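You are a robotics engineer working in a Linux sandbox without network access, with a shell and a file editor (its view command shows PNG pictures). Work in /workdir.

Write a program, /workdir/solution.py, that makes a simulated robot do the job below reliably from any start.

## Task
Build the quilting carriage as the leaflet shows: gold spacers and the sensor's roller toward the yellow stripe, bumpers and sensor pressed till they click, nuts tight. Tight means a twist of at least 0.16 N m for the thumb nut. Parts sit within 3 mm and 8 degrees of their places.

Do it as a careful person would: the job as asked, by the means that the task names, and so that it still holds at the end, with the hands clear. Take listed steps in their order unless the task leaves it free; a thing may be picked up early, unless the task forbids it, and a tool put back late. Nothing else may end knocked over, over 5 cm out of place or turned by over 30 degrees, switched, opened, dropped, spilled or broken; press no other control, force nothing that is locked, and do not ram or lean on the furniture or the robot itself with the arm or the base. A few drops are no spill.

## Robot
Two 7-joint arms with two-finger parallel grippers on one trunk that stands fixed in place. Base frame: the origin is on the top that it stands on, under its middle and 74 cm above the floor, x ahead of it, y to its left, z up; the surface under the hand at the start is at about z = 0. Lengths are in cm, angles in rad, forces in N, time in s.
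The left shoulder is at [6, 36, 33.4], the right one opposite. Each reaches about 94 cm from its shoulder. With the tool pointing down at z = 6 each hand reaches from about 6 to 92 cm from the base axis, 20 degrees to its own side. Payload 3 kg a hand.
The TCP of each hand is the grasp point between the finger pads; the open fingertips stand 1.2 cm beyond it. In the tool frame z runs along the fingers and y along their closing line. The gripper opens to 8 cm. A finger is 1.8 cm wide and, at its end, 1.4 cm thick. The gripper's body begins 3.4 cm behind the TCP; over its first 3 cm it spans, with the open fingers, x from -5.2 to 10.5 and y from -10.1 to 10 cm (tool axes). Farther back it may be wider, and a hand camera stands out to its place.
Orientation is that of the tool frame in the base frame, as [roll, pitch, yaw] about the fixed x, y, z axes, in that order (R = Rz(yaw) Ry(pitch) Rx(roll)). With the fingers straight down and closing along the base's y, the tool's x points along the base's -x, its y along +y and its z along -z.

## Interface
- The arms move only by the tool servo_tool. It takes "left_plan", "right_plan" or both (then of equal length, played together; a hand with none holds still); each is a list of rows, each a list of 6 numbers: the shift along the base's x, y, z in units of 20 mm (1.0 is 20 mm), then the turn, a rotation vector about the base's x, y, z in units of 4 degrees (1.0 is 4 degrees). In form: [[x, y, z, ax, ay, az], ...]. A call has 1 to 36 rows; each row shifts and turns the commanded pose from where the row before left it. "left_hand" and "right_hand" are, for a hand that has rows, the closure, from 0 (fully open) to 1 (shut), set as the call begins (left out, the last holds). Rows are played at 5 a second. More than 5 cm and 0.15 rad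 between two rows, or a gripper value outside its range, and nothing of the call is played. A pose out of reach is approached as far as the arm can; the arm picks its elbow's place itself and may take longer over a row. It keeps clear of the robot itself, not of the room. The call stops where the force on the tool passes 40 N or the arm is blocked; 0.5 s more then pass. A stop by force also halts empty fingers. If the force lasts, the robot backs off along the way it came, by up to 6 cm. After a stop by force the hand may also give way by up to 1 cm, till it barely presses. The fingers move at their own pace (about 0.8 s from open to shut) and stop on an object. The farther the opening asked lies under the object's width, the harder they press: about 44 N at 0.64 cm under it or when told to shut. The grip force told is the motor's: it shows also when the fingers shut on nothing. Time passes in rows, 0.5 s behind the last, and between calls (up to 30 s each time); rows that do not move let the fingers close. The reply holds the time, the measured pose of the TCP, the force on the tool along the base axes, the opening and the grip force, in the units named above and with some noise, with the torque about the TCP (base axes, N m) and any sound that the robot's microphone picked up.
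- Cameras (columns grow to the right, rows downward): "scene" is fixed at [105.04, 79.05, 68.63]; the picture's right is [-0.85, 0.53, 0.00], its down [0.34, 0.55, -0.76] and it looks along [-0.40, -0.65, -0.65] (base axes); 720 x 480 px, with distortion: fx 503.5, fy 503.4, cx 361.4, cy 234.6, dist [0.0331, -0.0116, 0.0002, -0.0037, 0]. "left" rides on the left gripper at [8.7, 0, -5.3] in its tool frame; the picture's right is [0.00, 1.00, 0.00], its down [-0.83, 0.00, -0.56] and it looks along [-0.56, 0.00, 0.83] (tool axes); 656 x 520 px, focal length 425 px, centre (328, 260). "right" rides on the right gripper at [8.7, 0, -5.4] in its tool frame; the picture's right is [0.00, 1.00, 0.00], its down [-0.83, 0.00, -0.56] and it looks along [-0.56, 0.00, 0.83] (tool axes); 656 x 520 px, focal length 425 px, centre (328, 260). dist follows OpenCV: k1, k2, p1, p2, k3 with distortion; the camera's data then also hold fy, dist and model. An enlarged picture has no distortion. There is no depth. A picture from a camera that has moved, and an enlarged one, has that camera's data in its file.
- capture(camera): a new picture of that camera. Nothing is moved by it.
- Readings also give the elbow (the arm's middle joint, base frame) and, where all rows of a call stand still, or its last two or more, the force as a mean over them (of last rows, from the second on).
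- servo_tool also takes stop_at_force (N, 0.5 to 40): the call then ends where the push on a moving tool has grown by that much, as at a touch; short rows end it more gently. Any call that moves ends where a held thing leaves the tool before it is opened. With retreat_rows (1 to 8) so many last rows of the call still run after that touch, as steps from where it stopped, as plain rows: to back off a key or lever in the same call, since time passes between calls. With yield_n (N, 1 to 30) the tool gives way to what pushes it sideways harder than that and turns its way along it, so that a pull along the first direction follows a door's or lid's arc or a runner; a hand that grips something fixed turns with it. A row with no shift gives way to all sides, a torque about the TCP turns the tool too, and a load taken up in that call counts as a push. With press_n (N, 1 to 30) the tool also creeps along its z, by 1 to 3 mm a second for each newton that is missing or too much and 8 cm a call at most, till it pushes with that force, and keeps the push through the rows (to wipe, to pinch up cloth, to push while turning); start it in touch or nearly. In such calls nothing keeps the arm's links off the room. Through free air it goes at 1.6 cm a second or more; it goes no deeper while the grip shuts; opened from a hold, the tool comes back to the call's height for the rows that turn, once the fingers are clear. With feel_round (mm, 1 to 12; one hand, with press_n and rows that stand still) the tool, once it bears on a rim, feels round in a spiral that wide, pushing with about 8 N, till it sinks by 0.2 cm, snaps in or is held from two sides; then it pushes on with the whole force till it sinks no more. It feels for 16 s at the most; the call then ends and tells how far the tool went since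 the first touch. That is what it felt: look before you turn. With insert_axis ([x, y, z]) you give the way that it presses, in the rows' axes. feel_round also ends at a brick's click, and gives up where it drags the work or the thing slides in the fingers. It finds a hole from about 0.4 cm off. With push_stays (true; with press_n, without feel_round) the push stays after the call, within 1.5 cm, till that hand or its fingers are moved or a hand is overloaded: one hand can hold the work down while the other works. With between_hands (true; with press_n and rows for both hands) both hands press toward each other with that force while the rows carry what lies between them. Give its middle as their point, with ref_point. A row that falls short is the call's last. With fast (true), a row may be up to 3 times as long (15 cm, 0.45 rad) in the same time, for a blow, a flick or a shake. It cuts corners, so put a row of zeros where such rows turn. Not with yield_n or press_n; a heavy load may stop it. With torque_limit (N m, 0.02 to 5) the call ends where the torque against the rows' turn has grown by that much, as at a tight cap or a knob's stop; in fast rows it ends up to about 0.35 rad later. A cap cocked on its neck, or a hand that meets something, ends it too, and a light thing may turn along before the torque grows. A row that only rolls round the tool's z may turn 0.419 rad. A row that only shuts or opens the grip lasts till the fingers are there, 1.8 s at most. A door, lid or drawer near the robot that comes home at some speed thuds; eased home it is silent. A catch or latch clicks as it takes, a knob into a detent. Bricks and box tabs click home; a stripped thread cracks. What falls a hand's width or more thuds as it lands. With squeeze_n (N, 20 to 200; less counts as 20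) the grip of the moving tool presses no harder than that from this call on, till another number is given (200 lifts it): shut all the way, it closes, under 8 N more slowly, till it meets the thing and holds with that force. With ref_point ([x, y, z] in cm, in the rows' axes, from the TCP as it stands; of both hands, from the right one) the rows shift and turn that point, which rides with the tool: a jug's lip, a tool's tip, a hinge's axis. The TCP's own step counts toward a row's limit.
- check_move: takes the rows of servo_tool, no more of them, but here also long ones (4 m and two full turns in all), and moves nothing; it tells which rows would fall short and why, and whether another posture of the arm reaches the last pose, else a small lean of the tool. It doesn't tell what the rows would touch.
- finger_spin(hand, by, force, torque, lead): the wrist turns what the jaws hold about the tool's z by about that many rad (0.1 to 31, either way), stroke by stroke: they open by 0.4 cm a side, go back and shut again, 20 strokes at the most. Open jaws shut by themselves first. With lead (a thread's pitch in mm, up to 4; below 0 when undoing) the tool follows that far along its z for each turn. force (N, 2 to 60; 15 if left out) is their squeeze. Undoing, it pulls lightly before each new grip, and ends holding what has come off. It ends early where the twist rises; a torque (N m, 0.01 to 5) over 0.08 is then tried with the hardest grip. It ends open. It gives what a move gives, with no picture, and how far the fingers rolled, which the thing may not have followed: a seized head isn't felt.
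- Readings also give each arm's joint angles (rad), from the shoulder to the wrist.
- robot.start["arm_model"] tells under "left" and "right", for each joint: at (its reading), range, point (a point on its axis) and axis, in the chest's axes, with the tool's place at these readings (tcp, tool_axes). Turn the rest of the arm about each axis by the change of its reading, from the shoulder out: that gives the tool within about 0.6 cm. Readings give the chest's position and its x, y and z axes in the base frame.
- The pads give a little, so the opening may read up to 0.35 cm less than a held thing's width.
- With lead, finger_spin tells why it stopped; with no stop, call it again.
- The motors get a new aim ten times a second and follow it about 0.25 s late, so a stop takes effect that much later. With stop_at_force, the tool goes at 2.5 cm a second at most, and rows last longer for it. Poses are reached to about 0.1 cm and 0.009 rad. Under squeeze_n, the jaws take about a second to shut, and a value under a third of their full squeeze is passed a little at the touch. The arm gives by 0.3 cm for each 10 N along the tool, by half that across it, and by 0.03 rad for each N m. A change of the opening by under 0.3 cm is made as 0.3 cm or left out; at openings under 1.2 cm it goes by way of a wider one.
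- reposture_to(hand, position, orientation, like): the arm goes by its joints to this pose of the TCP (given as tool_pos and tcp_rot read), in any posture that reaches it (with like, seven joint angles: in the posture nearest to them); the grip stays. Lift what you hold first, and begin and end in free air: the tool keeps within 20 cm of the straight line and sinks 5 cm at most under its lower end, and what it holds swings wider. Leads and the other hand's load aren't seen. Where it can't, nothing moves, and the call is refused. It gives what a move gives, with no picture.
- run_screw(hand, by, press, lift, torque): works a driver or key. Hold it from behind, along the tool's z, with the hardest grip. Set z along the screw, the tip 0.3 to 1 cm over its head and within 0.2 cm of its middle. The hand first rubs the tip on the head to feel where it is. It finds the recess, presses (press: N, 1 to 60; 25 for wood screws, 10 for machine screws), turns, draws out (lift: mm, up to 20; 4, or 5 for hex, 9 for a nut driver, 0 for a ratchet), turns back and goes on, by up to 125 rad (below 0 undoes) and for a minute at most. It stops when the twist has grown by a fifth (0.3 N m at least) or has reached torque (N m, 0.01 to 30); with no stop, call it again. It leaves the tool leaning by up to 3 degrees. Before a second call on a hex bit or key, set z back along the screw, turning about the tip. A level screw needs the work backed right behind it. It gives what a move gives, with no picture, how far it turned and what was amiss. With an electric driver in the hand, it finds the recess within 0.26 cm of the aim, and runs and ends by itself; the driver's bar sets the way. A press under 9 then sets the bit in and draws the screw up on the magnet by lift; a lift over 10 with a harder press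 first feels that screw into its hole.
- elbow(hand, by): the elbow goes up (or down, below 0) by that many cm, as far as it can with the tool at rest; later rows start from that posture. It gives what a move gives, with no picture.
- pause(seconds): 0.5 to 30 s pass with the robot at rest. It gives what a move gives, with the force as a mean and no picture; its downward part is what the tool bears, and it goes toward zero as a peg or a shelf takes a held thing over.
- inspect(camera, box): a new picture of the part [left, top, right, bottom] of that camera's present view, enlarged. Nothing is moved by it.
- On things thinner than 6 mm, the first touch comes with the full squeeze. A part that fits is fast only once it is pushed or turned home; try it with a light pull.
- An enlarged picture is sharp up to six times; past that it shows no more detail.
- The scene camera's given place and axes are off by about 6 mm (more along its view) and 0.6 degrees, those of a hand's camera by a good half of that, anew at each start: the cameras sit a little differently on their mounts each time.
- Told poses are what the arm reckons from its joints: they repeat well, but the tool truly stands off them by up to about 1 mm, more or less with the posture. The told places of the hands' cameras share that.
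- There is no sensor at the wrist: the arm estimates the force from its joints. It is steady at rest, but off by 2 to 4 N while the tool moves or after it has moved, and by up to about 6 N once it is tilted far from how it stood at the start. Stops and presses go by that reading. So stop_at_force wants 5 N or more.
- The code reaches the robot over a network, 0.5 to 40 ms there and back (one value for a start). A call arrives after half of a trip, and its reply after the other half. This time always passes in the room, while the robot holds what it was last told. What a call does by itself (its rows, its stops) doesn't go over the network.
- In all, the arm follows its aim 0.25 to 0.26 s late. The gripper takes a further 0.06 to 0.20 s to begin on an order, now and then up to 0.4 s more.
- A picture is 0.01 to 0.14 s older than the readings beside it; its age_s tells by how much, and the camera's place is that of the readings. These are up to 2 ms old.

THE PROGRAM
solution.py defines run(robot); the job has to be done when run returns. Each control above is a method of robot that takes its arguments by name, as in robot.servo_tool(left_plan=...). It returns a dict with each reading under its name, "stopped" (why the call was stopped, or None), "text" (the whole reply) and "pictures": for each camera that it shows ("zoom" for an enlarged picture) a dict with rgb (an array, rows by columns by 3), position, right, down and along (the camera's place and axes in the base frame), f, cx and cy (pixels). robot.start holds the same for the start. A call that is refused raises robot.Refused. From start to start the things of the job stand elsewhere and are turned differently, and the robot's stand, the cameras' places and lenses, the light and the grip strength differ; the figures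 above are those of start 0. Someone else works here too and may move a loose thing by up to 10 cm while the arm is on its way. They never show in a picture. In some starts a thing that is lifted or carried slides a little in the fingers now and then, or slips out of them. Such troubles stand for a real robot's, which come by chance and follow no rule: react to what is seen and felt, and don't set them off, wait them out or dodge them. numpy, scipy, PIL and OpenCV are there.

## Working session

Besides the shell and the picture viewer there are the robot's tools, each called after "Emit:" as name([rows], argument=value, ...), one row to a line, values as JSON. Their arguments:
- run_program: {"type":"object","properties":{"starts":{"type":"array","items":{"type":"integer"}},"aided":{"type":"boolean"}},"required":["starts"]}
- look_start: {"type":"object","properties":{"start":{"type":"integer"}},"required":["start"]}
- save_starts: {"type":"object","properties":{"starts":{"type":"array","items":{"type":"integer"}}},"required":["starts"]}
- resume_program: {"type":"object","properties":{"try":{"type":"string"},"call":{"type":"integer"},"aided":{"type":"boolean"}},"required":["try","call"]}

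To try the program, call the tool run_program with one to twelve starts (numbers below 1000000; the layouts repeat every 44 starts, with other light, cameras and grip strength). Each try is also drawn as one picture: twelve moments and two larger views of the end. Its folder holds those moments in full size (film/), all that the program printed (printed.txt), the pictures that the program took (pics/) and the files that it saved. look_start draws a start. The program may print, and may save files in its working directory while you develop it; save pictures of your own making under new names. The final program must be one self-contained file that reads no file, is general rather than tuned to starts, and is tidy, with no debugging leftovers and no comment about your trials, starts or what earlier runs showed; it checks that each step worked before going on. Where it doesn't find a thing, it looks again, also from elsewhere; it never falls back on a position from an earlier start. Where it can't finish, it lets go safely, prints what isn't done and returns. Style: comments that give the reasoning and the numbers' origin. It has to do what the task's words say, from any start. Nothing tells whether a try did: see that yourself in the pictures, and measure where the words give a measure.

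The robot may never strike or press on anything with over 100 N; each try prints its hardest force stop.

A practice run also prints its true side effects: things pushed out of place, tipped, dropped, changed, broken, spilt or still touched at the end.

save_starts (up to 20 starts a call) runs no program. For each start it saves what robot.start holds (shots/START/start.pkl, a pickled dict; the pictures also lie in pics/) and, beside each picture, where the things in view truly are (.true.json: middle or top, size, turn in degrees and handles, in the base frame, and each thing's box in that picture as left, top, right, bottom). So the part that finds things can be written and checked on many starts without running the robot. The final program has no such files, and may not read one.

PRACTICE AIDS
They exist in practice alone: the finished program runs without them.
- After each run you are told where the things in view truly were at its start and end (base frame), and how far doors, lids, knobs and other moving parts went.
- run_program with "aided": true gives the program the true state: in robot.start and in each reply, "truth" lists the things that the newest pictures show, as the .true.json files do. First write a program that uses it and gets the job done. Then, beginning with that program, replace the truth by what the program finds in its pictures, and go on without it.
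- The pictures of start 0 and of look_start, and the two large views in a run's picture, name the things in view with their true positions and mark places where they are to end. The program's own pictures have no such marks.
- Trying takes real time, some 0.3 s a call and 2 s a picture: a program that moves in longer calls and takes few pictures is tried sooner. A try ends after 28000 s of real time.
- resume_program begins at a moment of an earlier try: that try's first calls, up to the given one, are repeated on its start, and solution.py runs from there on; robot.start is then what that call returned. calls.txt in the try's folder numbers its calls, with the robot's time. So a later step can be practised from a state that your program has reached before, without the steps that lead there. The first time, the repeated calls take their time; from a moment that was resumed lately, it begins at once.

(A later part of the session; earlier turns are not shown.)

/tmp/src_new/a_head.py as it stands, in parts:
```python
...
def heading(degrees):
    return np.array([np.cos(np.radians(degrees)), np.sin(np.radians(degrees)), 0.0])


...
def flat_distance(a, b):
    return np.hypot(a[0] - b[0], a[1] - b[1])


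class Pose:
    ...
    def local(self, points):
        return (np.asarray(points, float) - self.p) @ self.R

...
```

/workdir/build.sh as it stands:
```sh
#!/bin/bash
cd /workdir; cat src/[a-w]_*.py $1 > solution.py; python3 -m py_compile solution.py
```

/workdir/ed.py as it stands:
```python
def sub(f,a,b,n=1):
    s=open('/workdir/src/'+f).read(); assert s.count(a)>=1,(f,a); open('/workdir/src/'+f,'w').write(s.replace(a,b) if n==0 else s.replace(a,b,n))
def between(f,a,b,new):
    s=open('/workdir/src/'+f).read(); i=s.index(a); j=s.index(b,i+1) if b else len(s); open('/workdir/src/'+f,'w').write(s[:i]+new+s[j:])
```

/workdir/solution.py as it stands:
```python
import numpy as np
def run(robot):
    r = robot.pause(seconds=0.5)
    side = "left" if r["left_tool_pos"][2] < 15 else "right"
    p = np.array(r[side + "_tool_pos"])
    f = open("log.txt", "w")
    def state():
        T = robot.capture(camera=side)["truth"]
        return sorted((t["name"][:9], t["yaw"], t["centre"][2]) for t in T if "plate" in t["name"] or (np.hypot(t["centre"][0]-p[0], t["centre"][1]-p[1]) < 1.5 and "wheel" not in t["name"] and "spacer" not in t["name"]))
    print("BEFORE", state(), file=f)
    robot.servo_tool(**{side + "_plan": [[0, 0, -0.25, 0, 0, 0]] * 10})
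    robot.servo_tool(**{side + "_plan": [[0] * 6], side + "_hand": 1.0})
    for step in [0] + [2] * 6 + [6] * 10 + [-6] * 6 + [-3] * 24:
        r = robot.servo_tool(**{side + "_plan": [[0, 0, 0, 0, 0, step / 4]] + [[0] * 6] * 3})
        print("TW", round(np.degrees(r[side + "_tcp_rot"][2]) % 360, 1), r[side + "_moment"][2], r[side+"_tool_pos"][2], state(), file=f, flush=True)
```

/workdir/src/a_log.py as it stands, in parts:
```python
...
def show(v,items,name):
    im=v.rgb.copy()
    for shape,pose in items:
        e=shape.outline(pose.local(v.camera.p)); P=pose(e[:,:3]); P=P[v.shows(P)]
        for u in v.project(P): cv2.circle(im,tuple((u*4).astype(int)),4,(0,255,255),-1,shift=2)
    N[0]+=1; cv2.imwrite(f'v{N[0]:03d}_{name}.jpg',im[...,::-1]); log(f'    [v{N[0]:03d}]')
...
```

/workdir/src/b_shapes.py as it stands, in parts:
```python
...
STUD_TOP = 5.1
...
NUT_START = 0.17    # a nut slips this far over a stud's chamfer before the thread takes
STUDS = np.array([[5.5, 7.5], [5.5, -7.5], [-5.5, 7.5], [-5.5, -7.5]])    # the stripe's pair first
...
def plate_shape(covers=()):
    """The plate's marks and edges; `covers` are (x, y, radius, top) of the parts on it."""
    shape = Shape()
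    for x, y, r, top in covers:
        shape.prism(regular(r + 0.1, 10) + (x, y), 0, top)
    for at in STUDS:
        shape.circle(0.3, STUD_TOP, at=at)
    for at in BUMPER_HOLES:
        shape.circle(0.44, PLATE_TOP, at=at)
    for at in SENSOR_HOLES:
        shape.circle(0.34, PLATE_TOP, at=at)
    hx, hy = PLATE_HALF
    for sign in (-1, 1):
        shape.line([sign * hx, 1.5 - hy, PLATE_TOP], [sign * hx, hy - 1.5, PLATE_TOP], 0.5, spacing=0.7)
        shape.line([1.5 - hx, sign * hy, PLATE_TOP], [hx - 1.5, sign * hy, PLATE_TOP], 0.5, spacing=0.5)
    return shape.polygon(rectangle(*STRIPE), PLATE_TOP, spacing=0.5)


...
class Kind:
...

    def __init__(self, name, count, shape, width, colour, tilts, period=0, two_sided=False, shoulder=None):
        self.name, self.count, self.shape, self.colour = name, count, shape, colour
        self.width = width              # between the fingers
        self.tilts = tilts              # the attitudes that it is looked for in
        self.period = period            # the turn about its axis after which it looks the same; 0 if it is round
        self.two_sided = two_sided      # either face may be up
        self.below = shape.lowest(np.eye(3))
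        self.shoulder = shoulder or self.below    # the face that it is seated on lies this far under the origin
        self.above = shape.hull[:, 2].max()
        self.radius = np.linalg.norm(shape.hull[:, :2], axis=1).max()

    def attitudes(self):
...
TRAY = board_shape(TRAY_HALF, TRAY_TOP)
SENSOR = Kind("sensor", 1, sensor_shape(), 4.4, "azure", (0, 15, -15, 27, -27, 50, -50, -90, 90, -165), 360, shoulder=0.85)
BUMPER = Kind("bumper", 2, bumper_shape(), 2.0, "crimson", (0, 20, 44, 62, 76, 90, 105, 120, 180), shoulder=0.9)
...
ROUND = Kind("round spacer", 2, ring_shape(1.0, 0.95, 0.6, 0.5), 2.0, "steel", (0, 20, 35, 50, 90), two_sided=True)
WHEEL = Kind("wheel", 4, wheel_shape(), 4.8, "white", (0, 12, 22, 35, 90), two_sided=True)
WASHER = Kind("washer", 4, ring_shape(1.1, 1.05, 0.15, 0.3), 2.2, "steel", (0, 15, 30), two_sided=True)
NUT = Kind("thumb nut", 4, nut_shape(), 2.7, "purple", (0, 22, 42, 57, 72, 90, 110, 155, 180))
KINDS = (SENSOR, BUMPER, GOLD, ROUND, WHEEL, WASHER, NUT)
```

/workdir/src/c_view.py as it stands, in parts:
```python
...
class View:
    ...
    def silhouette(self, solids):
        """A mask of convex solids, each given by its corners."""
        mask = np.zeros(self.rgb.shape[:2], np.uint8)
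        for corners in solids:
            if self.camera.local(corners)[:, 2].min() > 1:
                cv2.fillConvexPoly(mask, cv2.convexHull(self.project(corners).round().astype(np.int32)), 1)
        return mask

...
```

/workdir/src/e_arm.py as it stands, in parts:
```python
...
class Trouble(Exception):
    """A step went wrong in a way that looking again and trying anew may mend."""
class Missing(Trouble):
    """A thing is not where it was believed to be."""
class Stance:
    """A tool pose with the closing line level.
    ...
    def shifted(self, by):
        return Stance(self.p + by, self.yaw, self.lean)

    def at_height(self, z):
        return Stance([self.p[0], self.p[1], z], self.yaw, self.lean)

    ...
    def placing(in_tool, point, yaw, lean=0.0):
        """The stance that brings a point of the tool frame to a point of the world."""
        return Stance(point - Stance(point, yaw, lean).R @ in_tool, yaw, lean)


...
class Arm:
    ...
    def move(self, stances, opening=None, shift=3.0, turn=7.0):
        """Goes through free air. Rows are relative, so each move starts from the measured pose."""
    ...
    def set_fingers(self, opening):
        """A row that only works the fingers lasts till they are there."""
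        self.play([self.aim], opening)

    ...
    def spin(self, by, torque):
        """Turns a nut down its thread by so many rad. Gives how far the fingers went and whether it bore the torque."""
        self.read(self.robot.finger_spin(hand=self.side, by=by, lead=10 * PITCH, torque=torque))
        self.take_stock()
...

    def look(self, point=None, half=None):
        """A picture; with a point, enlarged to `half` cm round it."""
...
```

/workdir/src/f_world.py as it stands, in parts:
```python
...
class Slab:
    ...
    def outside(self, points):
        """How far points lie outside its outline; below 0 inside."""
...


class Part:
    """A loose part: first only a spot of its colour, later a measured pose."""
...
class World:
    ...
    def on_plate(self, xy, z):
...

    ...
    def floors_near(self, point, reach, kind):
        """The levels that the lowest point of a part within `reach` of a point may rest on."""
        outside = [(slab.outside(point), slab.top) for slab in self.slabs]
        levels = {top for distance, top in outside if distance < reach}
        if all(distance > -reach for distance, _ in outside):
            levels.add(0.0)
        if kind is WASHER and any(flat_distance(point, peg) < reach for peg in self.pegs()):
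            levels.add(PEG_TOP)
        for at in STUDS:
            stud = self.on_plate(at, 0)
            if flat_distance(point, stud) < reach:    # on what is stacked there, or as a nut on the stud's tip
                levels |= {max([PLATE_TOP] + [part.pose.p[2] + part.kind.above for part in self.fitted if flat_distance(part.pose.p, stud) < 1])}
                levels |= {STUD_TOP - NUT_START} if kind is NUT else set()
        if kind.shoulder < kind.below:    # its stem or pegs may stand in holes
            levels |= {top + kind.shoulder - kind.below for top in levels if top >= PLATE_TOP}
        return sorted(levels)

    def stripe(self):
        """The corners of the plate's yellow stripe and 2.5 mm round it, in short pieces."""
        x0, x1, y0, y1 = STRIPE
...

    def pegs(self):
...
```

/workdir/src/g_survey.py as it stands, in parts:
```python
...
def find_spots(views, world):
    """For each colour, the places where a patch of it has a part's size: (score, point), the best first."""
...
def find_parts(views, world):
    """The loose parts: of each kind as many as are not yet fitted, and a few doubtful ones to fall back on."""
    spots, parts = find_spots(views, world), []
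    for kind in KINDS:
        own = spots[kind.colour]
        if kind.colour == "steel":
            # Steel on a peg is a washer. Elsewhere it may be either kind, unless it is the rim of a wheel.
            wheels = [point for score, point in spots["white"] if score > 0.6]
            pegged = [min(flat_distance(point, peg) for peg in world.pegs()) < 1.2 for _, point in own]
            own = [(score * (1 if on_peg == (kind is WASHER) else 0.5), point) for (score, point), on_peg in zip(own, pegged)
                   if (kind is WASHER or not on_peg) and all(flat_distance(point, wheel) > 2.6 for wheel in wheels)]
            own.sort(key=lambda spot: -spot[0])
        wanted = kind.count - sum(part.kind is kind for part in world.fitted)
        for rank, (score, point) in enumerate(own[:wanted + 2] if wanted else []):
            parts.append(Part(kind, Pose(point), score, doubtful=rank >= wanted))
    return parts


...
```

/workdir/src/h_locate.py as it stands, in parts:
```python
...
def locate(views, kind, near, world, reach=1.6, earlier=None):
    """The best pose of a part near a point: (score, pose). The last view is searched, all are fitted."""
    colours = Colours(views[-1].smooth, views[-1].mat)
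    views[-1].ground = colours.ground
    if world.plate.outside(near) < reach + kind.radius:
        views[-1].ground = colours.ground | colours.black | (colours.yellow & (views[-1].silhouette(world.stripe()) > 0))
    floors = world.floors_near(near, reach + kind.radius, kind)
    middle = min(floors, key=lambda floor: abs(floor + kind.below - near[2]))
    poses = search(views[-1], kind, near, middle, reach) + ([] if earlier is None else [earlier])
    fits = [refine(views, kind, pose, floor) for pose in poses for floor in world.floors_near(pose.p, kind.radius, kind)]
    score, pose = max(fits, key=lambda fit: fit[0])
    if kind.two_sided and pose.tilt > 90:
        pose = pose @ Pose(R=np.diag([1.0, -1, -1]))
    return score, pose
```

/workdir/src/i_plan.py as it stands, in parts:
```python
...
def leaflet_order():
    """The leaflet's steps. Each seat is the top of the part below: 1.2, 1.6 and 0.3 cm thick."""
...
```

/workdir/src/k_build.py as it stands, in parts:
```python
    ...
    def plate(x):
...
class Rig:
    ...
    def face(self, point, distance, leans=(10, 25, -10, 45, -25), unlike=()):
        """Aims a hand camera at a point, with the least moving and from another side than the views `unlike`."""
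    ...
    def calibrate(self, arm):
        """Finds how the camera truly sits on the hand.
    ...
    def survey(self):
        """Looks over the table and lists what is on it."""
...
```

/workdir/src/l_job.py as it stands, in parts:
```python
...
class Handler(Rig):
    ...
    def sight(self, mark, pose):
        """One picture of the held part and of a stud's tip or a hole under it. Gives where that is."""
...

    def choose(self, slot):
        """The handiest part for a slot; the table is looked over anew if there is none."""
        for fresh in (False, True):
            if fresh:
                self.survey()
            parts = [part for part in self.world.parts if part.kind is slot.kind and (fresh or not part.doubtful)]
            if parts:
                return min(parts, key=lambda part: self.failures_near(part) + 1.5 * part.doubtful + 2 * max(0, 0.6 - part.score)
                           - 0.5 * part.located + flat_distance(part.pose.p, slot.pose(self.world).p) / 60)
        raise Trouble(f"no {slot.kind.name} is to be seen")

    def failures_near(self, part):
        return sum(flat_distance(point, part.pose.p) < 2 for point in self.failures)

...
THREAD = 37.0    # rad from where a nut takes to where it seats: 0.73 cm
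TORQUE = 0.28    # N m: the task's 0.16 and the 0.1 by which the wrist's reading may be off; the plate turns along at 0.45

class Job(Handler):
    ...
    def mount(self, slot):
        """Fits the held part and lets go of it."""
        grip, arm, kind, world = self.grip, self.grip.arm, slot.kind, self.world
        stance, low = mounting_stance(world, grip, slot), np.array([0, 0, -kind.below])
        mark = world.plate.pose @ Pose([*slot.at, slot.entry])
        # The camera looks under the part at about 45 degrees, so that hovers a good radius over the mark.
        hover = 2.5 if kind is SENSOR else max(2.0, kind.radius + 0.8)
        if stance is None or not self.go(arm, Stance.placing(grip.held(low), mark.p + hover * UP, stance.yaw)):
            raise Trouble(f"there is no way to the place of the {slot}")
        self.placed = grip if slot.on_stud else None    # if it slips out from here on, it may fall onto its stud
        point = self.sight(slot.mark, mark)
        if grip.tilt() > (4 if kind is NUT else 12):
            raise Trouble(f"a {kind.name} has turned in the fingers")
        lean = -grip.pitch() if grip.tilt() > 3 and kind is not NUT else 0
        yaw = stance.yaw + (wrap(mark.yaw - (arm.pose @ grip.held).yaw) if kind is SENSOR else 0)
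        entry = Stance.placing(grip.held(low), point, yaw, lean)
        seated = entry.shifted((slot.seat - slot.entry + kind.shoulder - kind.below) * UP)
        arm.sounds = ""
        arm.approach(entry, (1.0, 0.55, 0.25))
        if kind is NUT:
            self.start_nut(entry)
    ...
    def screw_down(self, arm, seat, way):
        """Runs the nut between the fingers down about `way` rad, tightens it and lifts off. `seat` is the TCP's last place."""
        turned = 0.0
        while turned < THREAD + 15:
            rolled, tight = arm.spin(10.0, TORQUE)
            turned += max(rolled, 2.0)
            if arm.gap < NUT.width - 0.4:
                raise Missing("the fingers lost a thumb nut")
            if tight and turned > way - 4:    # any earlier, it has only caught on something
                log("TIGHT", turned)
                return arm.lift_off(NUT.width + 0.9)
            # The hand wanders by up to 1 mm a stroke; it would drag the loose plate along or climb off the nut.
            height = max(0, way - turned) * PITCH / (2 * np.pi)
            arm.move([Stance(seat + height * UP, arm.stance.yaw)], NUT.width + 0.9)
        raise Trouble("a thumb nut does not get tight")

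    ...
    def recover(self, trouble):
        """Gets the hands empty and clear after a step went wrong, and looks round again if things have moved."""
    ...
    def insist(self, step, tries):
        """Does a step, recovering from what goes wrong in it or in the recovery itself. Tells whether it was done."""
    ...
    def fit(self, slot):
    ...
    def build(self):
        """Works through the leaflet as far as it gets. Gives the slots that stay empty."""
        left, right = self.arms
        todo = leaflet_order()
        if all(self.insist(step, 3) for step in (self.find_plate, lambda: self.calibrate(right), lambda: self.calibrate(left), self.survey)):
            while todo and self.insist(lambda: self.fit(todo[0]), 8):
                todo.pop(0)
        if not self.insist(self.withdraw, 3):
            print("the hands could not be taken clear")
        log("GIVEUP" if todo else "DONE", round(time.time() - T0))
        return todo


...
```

```bash
cd /workdir && grep -h "^survey" runs/024_start55/log.txt runs/024_start2/log.txt runs/024_start64/log.txt | cut -c1-700 | sed "s/[][',]//g" ; python3 - <<'E'
from ed import *
# torque fallback
between('l_job.py','        turned = 0.0\n        while turned < THREAD + 15','            turned += max(rolled','''        turned = 0.0
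        while turned < THREAD + 35:
            # Weak fingers slip on the ribs at about TORQUE. Once they have had a good try at that, less will do.
            rolled, tight = arm.spin(10.0, TORQUE if turned < way + 10 else 0.8 * TORQUE)
''')
sub('l_job.py','TORQUE = 0.28    # N m: the task\'s 0.16 and the 0.1 by which the wrist\'s reading may be off; the plate turns along at 0.45',
 'TORQUE = 0.28    # N m: the task\'s 0.16 and the 0.1 by which the wrist\'s reading may be off; the fingers slip at 0.3 to 0.4')
between('l_job.py','        if stance is None or not self.go(arm, Stance.placing(grip.held(low)','        point = self.sight(slot.mark','''        try:
            if stance is None or not self.go(arm, Stance.placing(grip.held(low), mark.p + hover * UP, stance.yaw)):
                raise Trouble(f"there is no way to the place of the {slot}")
        finally:    # a part that slips out over its stud may fall onto it
            self.placed = grip if slot.on_stud and flat_distance(arm.pose.p, mark.p) < 2 else None
''')
between('l_job.py','    def choose(self, slot):','    def failures_near','''    def search_tops(self, kind):
        """Looks closely for a fallen part on the fitted wheels and the sensor, which the survey leaves out."""
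        world = self.world
        twins = [part.pose.p for part in world.fitted if part.kind is kind]
        for base in [part for part in world.fitted if part.kind in (SENSOR, WHEEL)]:
            top = base.pose.p + (base.kind.above + kind.below) * UP
            view = self.face(top, 19).look(top, 4.5)
            places = [top] + [top + 1.8 * heading(turn) for turn in range(0, 360, 60)]
            found = [locate([view], kind, place, world, 1.0) for place in places]
            score, pose = max([(score, pose) for score, pose in found if all(flat_distance(pose.p, twin) > 0.6 for twin in twins)],
                              key=lambda fit: fit[0], default=(0, None))
            log("top", base.pose.p, round(score, 2), pose and pose.p, pose and round(pose.tilt))
            show(view, [(kind.shape, pose)] if pose else [], "top")
            if score > 0.65:
                world.parts.append(Part(kind, pose, score, located=True))

    def choose(self, slot):
        """The handiest part for a slot. While there is only a faint sign of one, the search goes on."""
        def cost(part):
            return self.failures_near(part) + 1.5 * part.doubtful + 2 * max(0, 0.6 - part.score) \\
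                - 0.5 * part.located + flat_distance(part.pose.p, slot.pose(self.world).p) / 60

        def candidates():
            return [part for part in self.world.parts if part.kind is slot.kind]

        if all(part.doubtful for part in candidates()):
            self.survey()
        if all(part.doubtful or part.score < 0.45 or self.failures_near(part) for part in candidates()):
            self.search_tops(slot.kind)
        if not candidates():
            raise Trouble(f"no {slot.kind.name} is to be seen")
        return min(candidates(), key=cost)

''')
between('f_world.py','        for at in STUDS:\n            stud = self.on_plate(at, 0)','        if kind.shoulder < kind.below','''        levels |= {part.pose.p[2] + part.kind.face for part in self.fitted if flat_distance(point, part.pose.p) < part.kind.radius + reach - kind.radius}
        if kind is NUT and any(flat_distance(point, self.on_plate(at, 0)) < reach for at in STUDS):
            levels.add(STUD_TOP - NUT_START)
''')
sub('b_shapes.py','''        self.above = shape.hull[:, 2].max()
''','''        self.above = shape.hull[:, 2].max()
        self.face = shoulder if name == "sensor" else self.above    # where a thing that falls on it comes to lie
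''')
sub('h_locate.py','''(views[-1].silhouette(world.stripe()) > 0))
''','''(views[-1].silhouette(world.stripe()) > 0))
        if kind is NUT:    # it may lie on or beside a wheel
            views[-1].ground |= colours.white
''')
sub('l_job.py','top = base.pose.p + (base.kind.above + kind.below) * UP','top = base.pose.p + (base.kind.face + kind.below) * UP')
sub('l_job.py','self.insist(lambda: self.fit(todo[0]), 8)','self.insist(lambda: self.fit(todo[0]), 10)')
E
cat > src/x_drop.py <<'E'


def run(robot):
    job = Job(robot)
    rng = np.random.default_rng(int(abs(robot.start["left_tool_pos"][0]) * 100))
    sight0, dropped = Job.sight, set()
    current = [None]
    def tell(arm, kind):
        T = robot.capture(camera=arm.side).get("truth", [])
        P = job.world.plate.pose
        log("TRUTH", [(P.local(t["centre"]).round(1).tolist(), t["tilt"]) for t in T if kind.name.split()[-1] in t["name"] and job.world.plate.outside(np.array(t["centre"])) < 6])
    def sight1(self, mark, pose):
        kind, arm = self.grip.part.kind, self.grip.arm
        if kind in (NUT, WASHER, WHEEL) and current[0] not in dropped and (kind is not WHEEL or rng.random() < 0.4):
            dropped.add(current[0])
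            mode = rng.random()
            if mode < 0.3:
                arm.move([arm.stance.shifted([rng.normal() * 0.1, rng.normal() * 0.1, rng.uniform(-1, 1)])])
                arm.set_fingers(arm.gap + 1)
            else:
                P = job.world.plate.pose
                at = P([*(current[0].at + rng.normal(size=2) * 1.2 if mode < 0.6 else rng.uniform(-1, 1, 2) * (8, 12)), 9])
                arm.move([arm.stance.at_height(9), Stance(at, arm.stance.yaw)])
                if mode > 0.8:
                    arm.move([arm.stance.shifted(5 * heading(rng.uniform(0, 360)))], arm.gap + 1.5, shift=2.5)
                else:
                    arm.set_fingers(arm.gap + 1)
                if flat_distance(arm.pose.p, pose.p) > 2:
                    self.placed = None
            log("DROP", round(mode, 2), job.world.plate.pose.local(arm.pose.p))
            arm.move([arm.stance.at_height(16)])
            tell(arm, kind)
            raise Missing("INJECTED drop")
        return sight0(self, mark, pose)
    Job.sight = sight1
    job.insist(job.find_plate, 3)
    for arm in job.arms[::-1]:
        job.insist(lambda: job.calibrate(arm), 3)
    job.insist(job.survey, 3)
    # the nuts are only started and given one chunk, to save time
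    global THREAD
    for slot in leaflet_order():
        current[0] = slot
        if not job.insist(lambda: job.fit(slot), 7):
            log("LOST", slot)
            job.placed = None
            job.insist(lambda: job.recover(None), 2)
            if slot.kind not in (WASHER, NUT):
                break
    job.insist(job.withdraw, 2)
    log("DONE", round(time.time() - T0))
E
./build.sh src/x_drop.py
```

```text
survey (sens 0.62 50.0 47.0) (bump 0.99 67.0 28.0) (bump 0.99 71.0 29.0) (gold 1.0 42.0 21.0) (gold 0.99 70.0 -26.0) (gold 0.46 53.0 47.0) (gold 0.36 40.0 57.0) (roun 0.86 32.0 -12.0) (roun 0.84 59.0 -14.0) (roun 0.37 31.0 -9.0) (roun 0.32 49.0 17.0) (whee 0.97 72.0 6.0) (whee 0.96 57.0 -31.0) (whee 0.96 51.0 -21.0) (whee 0.95 46.0 -9.0) (wash 0.83 59.0 34.0) (wash 0.83 53.0 34.0) (wash 0.83 64.0 34.0) (wash 0.82 48.0 34.0) (wash 0.43 32.0 -12.0) (wash 0.42 59.0 -14.0) (thum 0.91 70.0 51.0) (thum 0.9 67.0 45.0)
survey (gold 1.0 70.0 -26.0) (gold 0.77 42.0 21.0) (gold 0.36 40.0 57.0) (roun 0.88 59.0 -14.0) (roun 0.84 32.0 -12.0) (roun 0.34 49.0 17.0) (roun 0.32 49.0 11.0) (whee 0.96 46.0 -9.0) (whee 0.96 51.0 -21.0) (whee 0.93 72.0 6.0) (whee 0.93 57.0 -30.0) (wash 0.86 53.0 34.0) (wash 0.86 64.0 34.0) (wash 0.85 48.0 34.0) (wash 0.85 59.0 34.0) (wash 0.44 59.0 -14.0) (wash 0.42 32.0 -12.0) (thum 0.94 70.0 51.0) (thum 0.86 59.0 40.0) (thum 0.84 53.0 40.0) (thum 0.78 67.0 45.0)
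survey (gold 0.93 69.0 -24.0) (gold 0.74 42.0 21.0) (gold 0.36 40.0 56.0) (roun 0.83 59.0 -14.0) (roun 0.82 32.0 -12.0) (roun 0.34 49.0 17.0) (roun 0.32 32.0 34.0) (whee 0.96 46.0 -9.0) (whee 0.95 57.0 -30.0) (whee 0.95 51.0 -21.0) (whee 0.94 72.0 6.0) (wash 0.86 53.0 34.0) (wash 0.86 48.0 35.0) (wash 0.84 65.0 34.0) (wash 0.84 59.0 34.0) (wash 0.42 59.0 -14.0) (wash 0.41 32.0 -12.0) (thum 0.94 70.0 51.0) (thum 0.88 59.0 40.0) (thum 0.85 67.0 45.0) (thum 0.85 53.0 40.0)
survey (roun 0.83 36.0 -15.0) (roun 0.35 49.0 17.0) (roun 0.34 27.0 34.0) (whee 0.97 72.0 6.0) (whee 0.97 51.0 -21.0) (whee 0.96 46.0 -9.0) (whee 0.95 57.0 -30.0) (wash 0.85 48.0 34.0) (wash 0.85 64.0 34.0) (wash 0.84 53.0 34.0) (wash 0.84 59.0 34.0) (wash 0.41 36.0 -15.0) (thum 0.94 70.0 51.0) (thum 0.87 67.0 45.0) (thum 0.86 59.0 40.0) (thum 0.85 53.0 40.0)
survey (whee 0.96 73.0 14.0) (whee 0.96 51.0 -21.0) (whee 0.95 46.0 -9.0) (whee 0.95 57.0 -30.0) (wash 0.86 53.0 34.0) (wash 0.86 48.0 35.0) (wash 0.86 64.0 34.0) (wash 0.85 59.0 34.0) (thum 0.94 70.0 51.0) (thum 0.88 53.0 40.0) (thum 0.86 59.0 40.0) (thum 0.79 67.0 45.0)
survey (wash 0.84 48.0 34.0) (wash 0.41 51.0 25.0) (thum 0.89 70.0 51.0) (thum 0.87 59.0 40.0) (thum 0.85 53.0 40.0) (thum 0.83 67.0 45.0)
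survey (sens 0.63 50.0 48.0) (bump 0.98 39.0 38.0) (bump 0.98 48.0 58.0) (gold 0.97 69.0 14.0) (gold 0.97 57.0 -27.0) (gold 0.36 40.0 57.0) (roun 0.83 63.0 -5.0) (roun 0.81 64.0 -9.0) (roun 0.34 49.0 17.0) (roun 0.33 49.0 11.0) (whee 0.97 72.0 -22.0) (whee 0.96 51.0 -21.0) (whee 0.94 61.0 -18.0) (whee 0.94 73.0 -10.0) (wash 0.82 59.0 34.0) (wash 0.81 53.0 34.0) (wash 0.79 47.0 34.0) (wash 0.78 64.0 34.0) (wash 0.42 63.0 -5.0) (wash 0.41 64.0 -9.0) (thum 0.97 60.0 53.0) (thum 0.94 71.0 46.0) (thum 0.87 53.0 40.0
survey (thum 0.92 61.0 52.0)
survey (sens 0.66 50.0 47.0) (bump 1.0 69.0 25.0) (bump 0.99 54.0 55.0) (gold 0.98 42.0 3.0) (gold 0.98 44.0 -19.0) (gold 0.36 40.0 57.0) (roun 0.86 42.0 21.0) (roun 0.83 51.0 -29.0) (roun 0.43 33.0 -8.0) (roun 0.35 49.0 17.0) (whee 0.96 53.0 -4.0) (whee 0.96 51.0 -21.0) (whee 0.95 72.0 17.0) (whee 0.93 73.0 -11.0) (wash 0.81 59.0 34.0) (wash 0.81 53.0 34.0) (wash 0.77 48.0 34.0) (wash 0.77 64.0 34.0) (wash 0.43 42.0 21.0) (wash 0.42 51.0 -29.0) (thum 0.86 45.0 47.0) (thum 0.85 69.0 30.0) (thum 0.82 59.0 40.0)
survey (bump 0.99 70.0 18.0) (bump 0.98 54.0 55.0) (gold 1.0 44.0 -19.0) (gold 0.34 42.0 3.0) (gold 0.3 40.0 57.0) (roun 0.84 51.0 -29.0) (roun 0.81 42.0 21.0) (roun 0.33 49.0 11.0) (roun 0.32 49.0 17.0) (whee 0.96 51.0 -21.0) (whee 0.95 73.0 17.0) (whee 0.95 73.0 -11.0) (whee 0.94 54.0 -4.0) (wash 0.84 64.0 34.0) (wash 0.82 53.0 34.0) (wash 0.81 59.0 34.0) (wash 0.81 48.0 34.0) (wash 0.42 51.0 -29.0) (wash 0.4 42.0 21.0) (thum 0.95 70.0 30.0) (thum 0.88 45.0 47.0) (thum 0.87 53.0 40.0) (thum 0.84 59.0 40.0)
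survey (gold 0.97 44.0 -19.0) (gold 0.97 42.0 3.0) (gold 0.36 40.0 56.0) (roun 0.89 51.0 -29.0) (roun 0.79 41.0 21.0) (roun 0.37 49.0 17.0) (whee 0.96 53.0 -4.0) (whee 0.96 73.0 -11.0) (whee 0.96 51.0 -21.0) (whee 0.95 72.0 16.0) (wash 0.83 53.0 34.0) (wash 0.82 59.0 34.0) (wash 0.81 64.0 34.0) (wash 0.79 48.0 34.0) (wash 0.44 51.0 -29.0) (wash 0.4 41.0 21.0) (thum 0.95 69.0 30.0) (thum 0.88 45.0 47.0) (thum 0.86 59.0 40.0) (thum 0.84 53.0 40.0)
survey (gold 0.99 60.0 -10.0) (gold 0.35 40.0 57.0) (roun 0.84 51.0 -29.0) (roun 0.8 42.0 21.0) (roun 0.43 25.0 35.0) (roun 0.43 31.0 35.0) (whee 0.95 51.0 -21.0) (whee 0.95 72.0 17.0) (whee 0.95 53.0 -4.0) (whee 0.95 73.0 -11.0) (wash 0.79 59.0 34.0) (wash 0.79 64.0 34.0) (wash 0.79 53.0 34.0) (wash 0.78 48.0 34.0) (wash 0.42 51.0 -29.0) (wash 0.4 42.0 21.0) (thum 0.86 45.0 47.0) (thum 0.86 53.0 40.0) (thum 0.85 59.0 40.0) (thum 0.85 69.0 30.0)
```

```bash
cd /workdir && python3 - <<'E'
from ed import *
between('g_survey.py','        own = spots[kind.colour]','        for rank, (score, point)','''        own, wanted = spots[kind.colour], loose[kind]
        if kind.colour == "steel":
            # Steel on a peg is a washer. Elsewhere it is rather a round spacer, unless it is the rim of a wheel.
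            wheels = [point for score, point in spots["white"] if score > 0.6]
            pegged = [min(flat_distance(point, peg) for peg in world.pegs()) < 1.2 for _, point in own]
            own = [(score * (0.5 if kind is WASHER and loose[ROUND] and not on_peg else 1), point) for (score, point), on_peg in zip(own, pegged)
                   if (kind is WASHER or not on_peg) and all(flat_distance(point, wheel) > 2.6 for wheel in wheels)]
            own.sort(key=lambda spot: -spot[0])
''')
sub('g_survey.py','''    spots, parts = find_spots(views, world), []
''','''    spots, parts = find_spots(views, world), []
    loose = {kind: kind.count - sum(part.kind is kind for part in world.fitted) for kind in KINDS}
''')
sub('b_shapes.py','''self.face = shoulder if name == "sensor" else self.above    #''','''self.face = face or self.above            #''')
sub('b_shapes.py','two_sided=False, shoulder=None):','two_sided=False, shoulder=None, face=None):')
sub('b_shapes.py','360, shoulder=0.85)','360, shoulder=0.85, face=0.85)')
E
./build.sh src/x_drop.py
```

```text
(no output)
```

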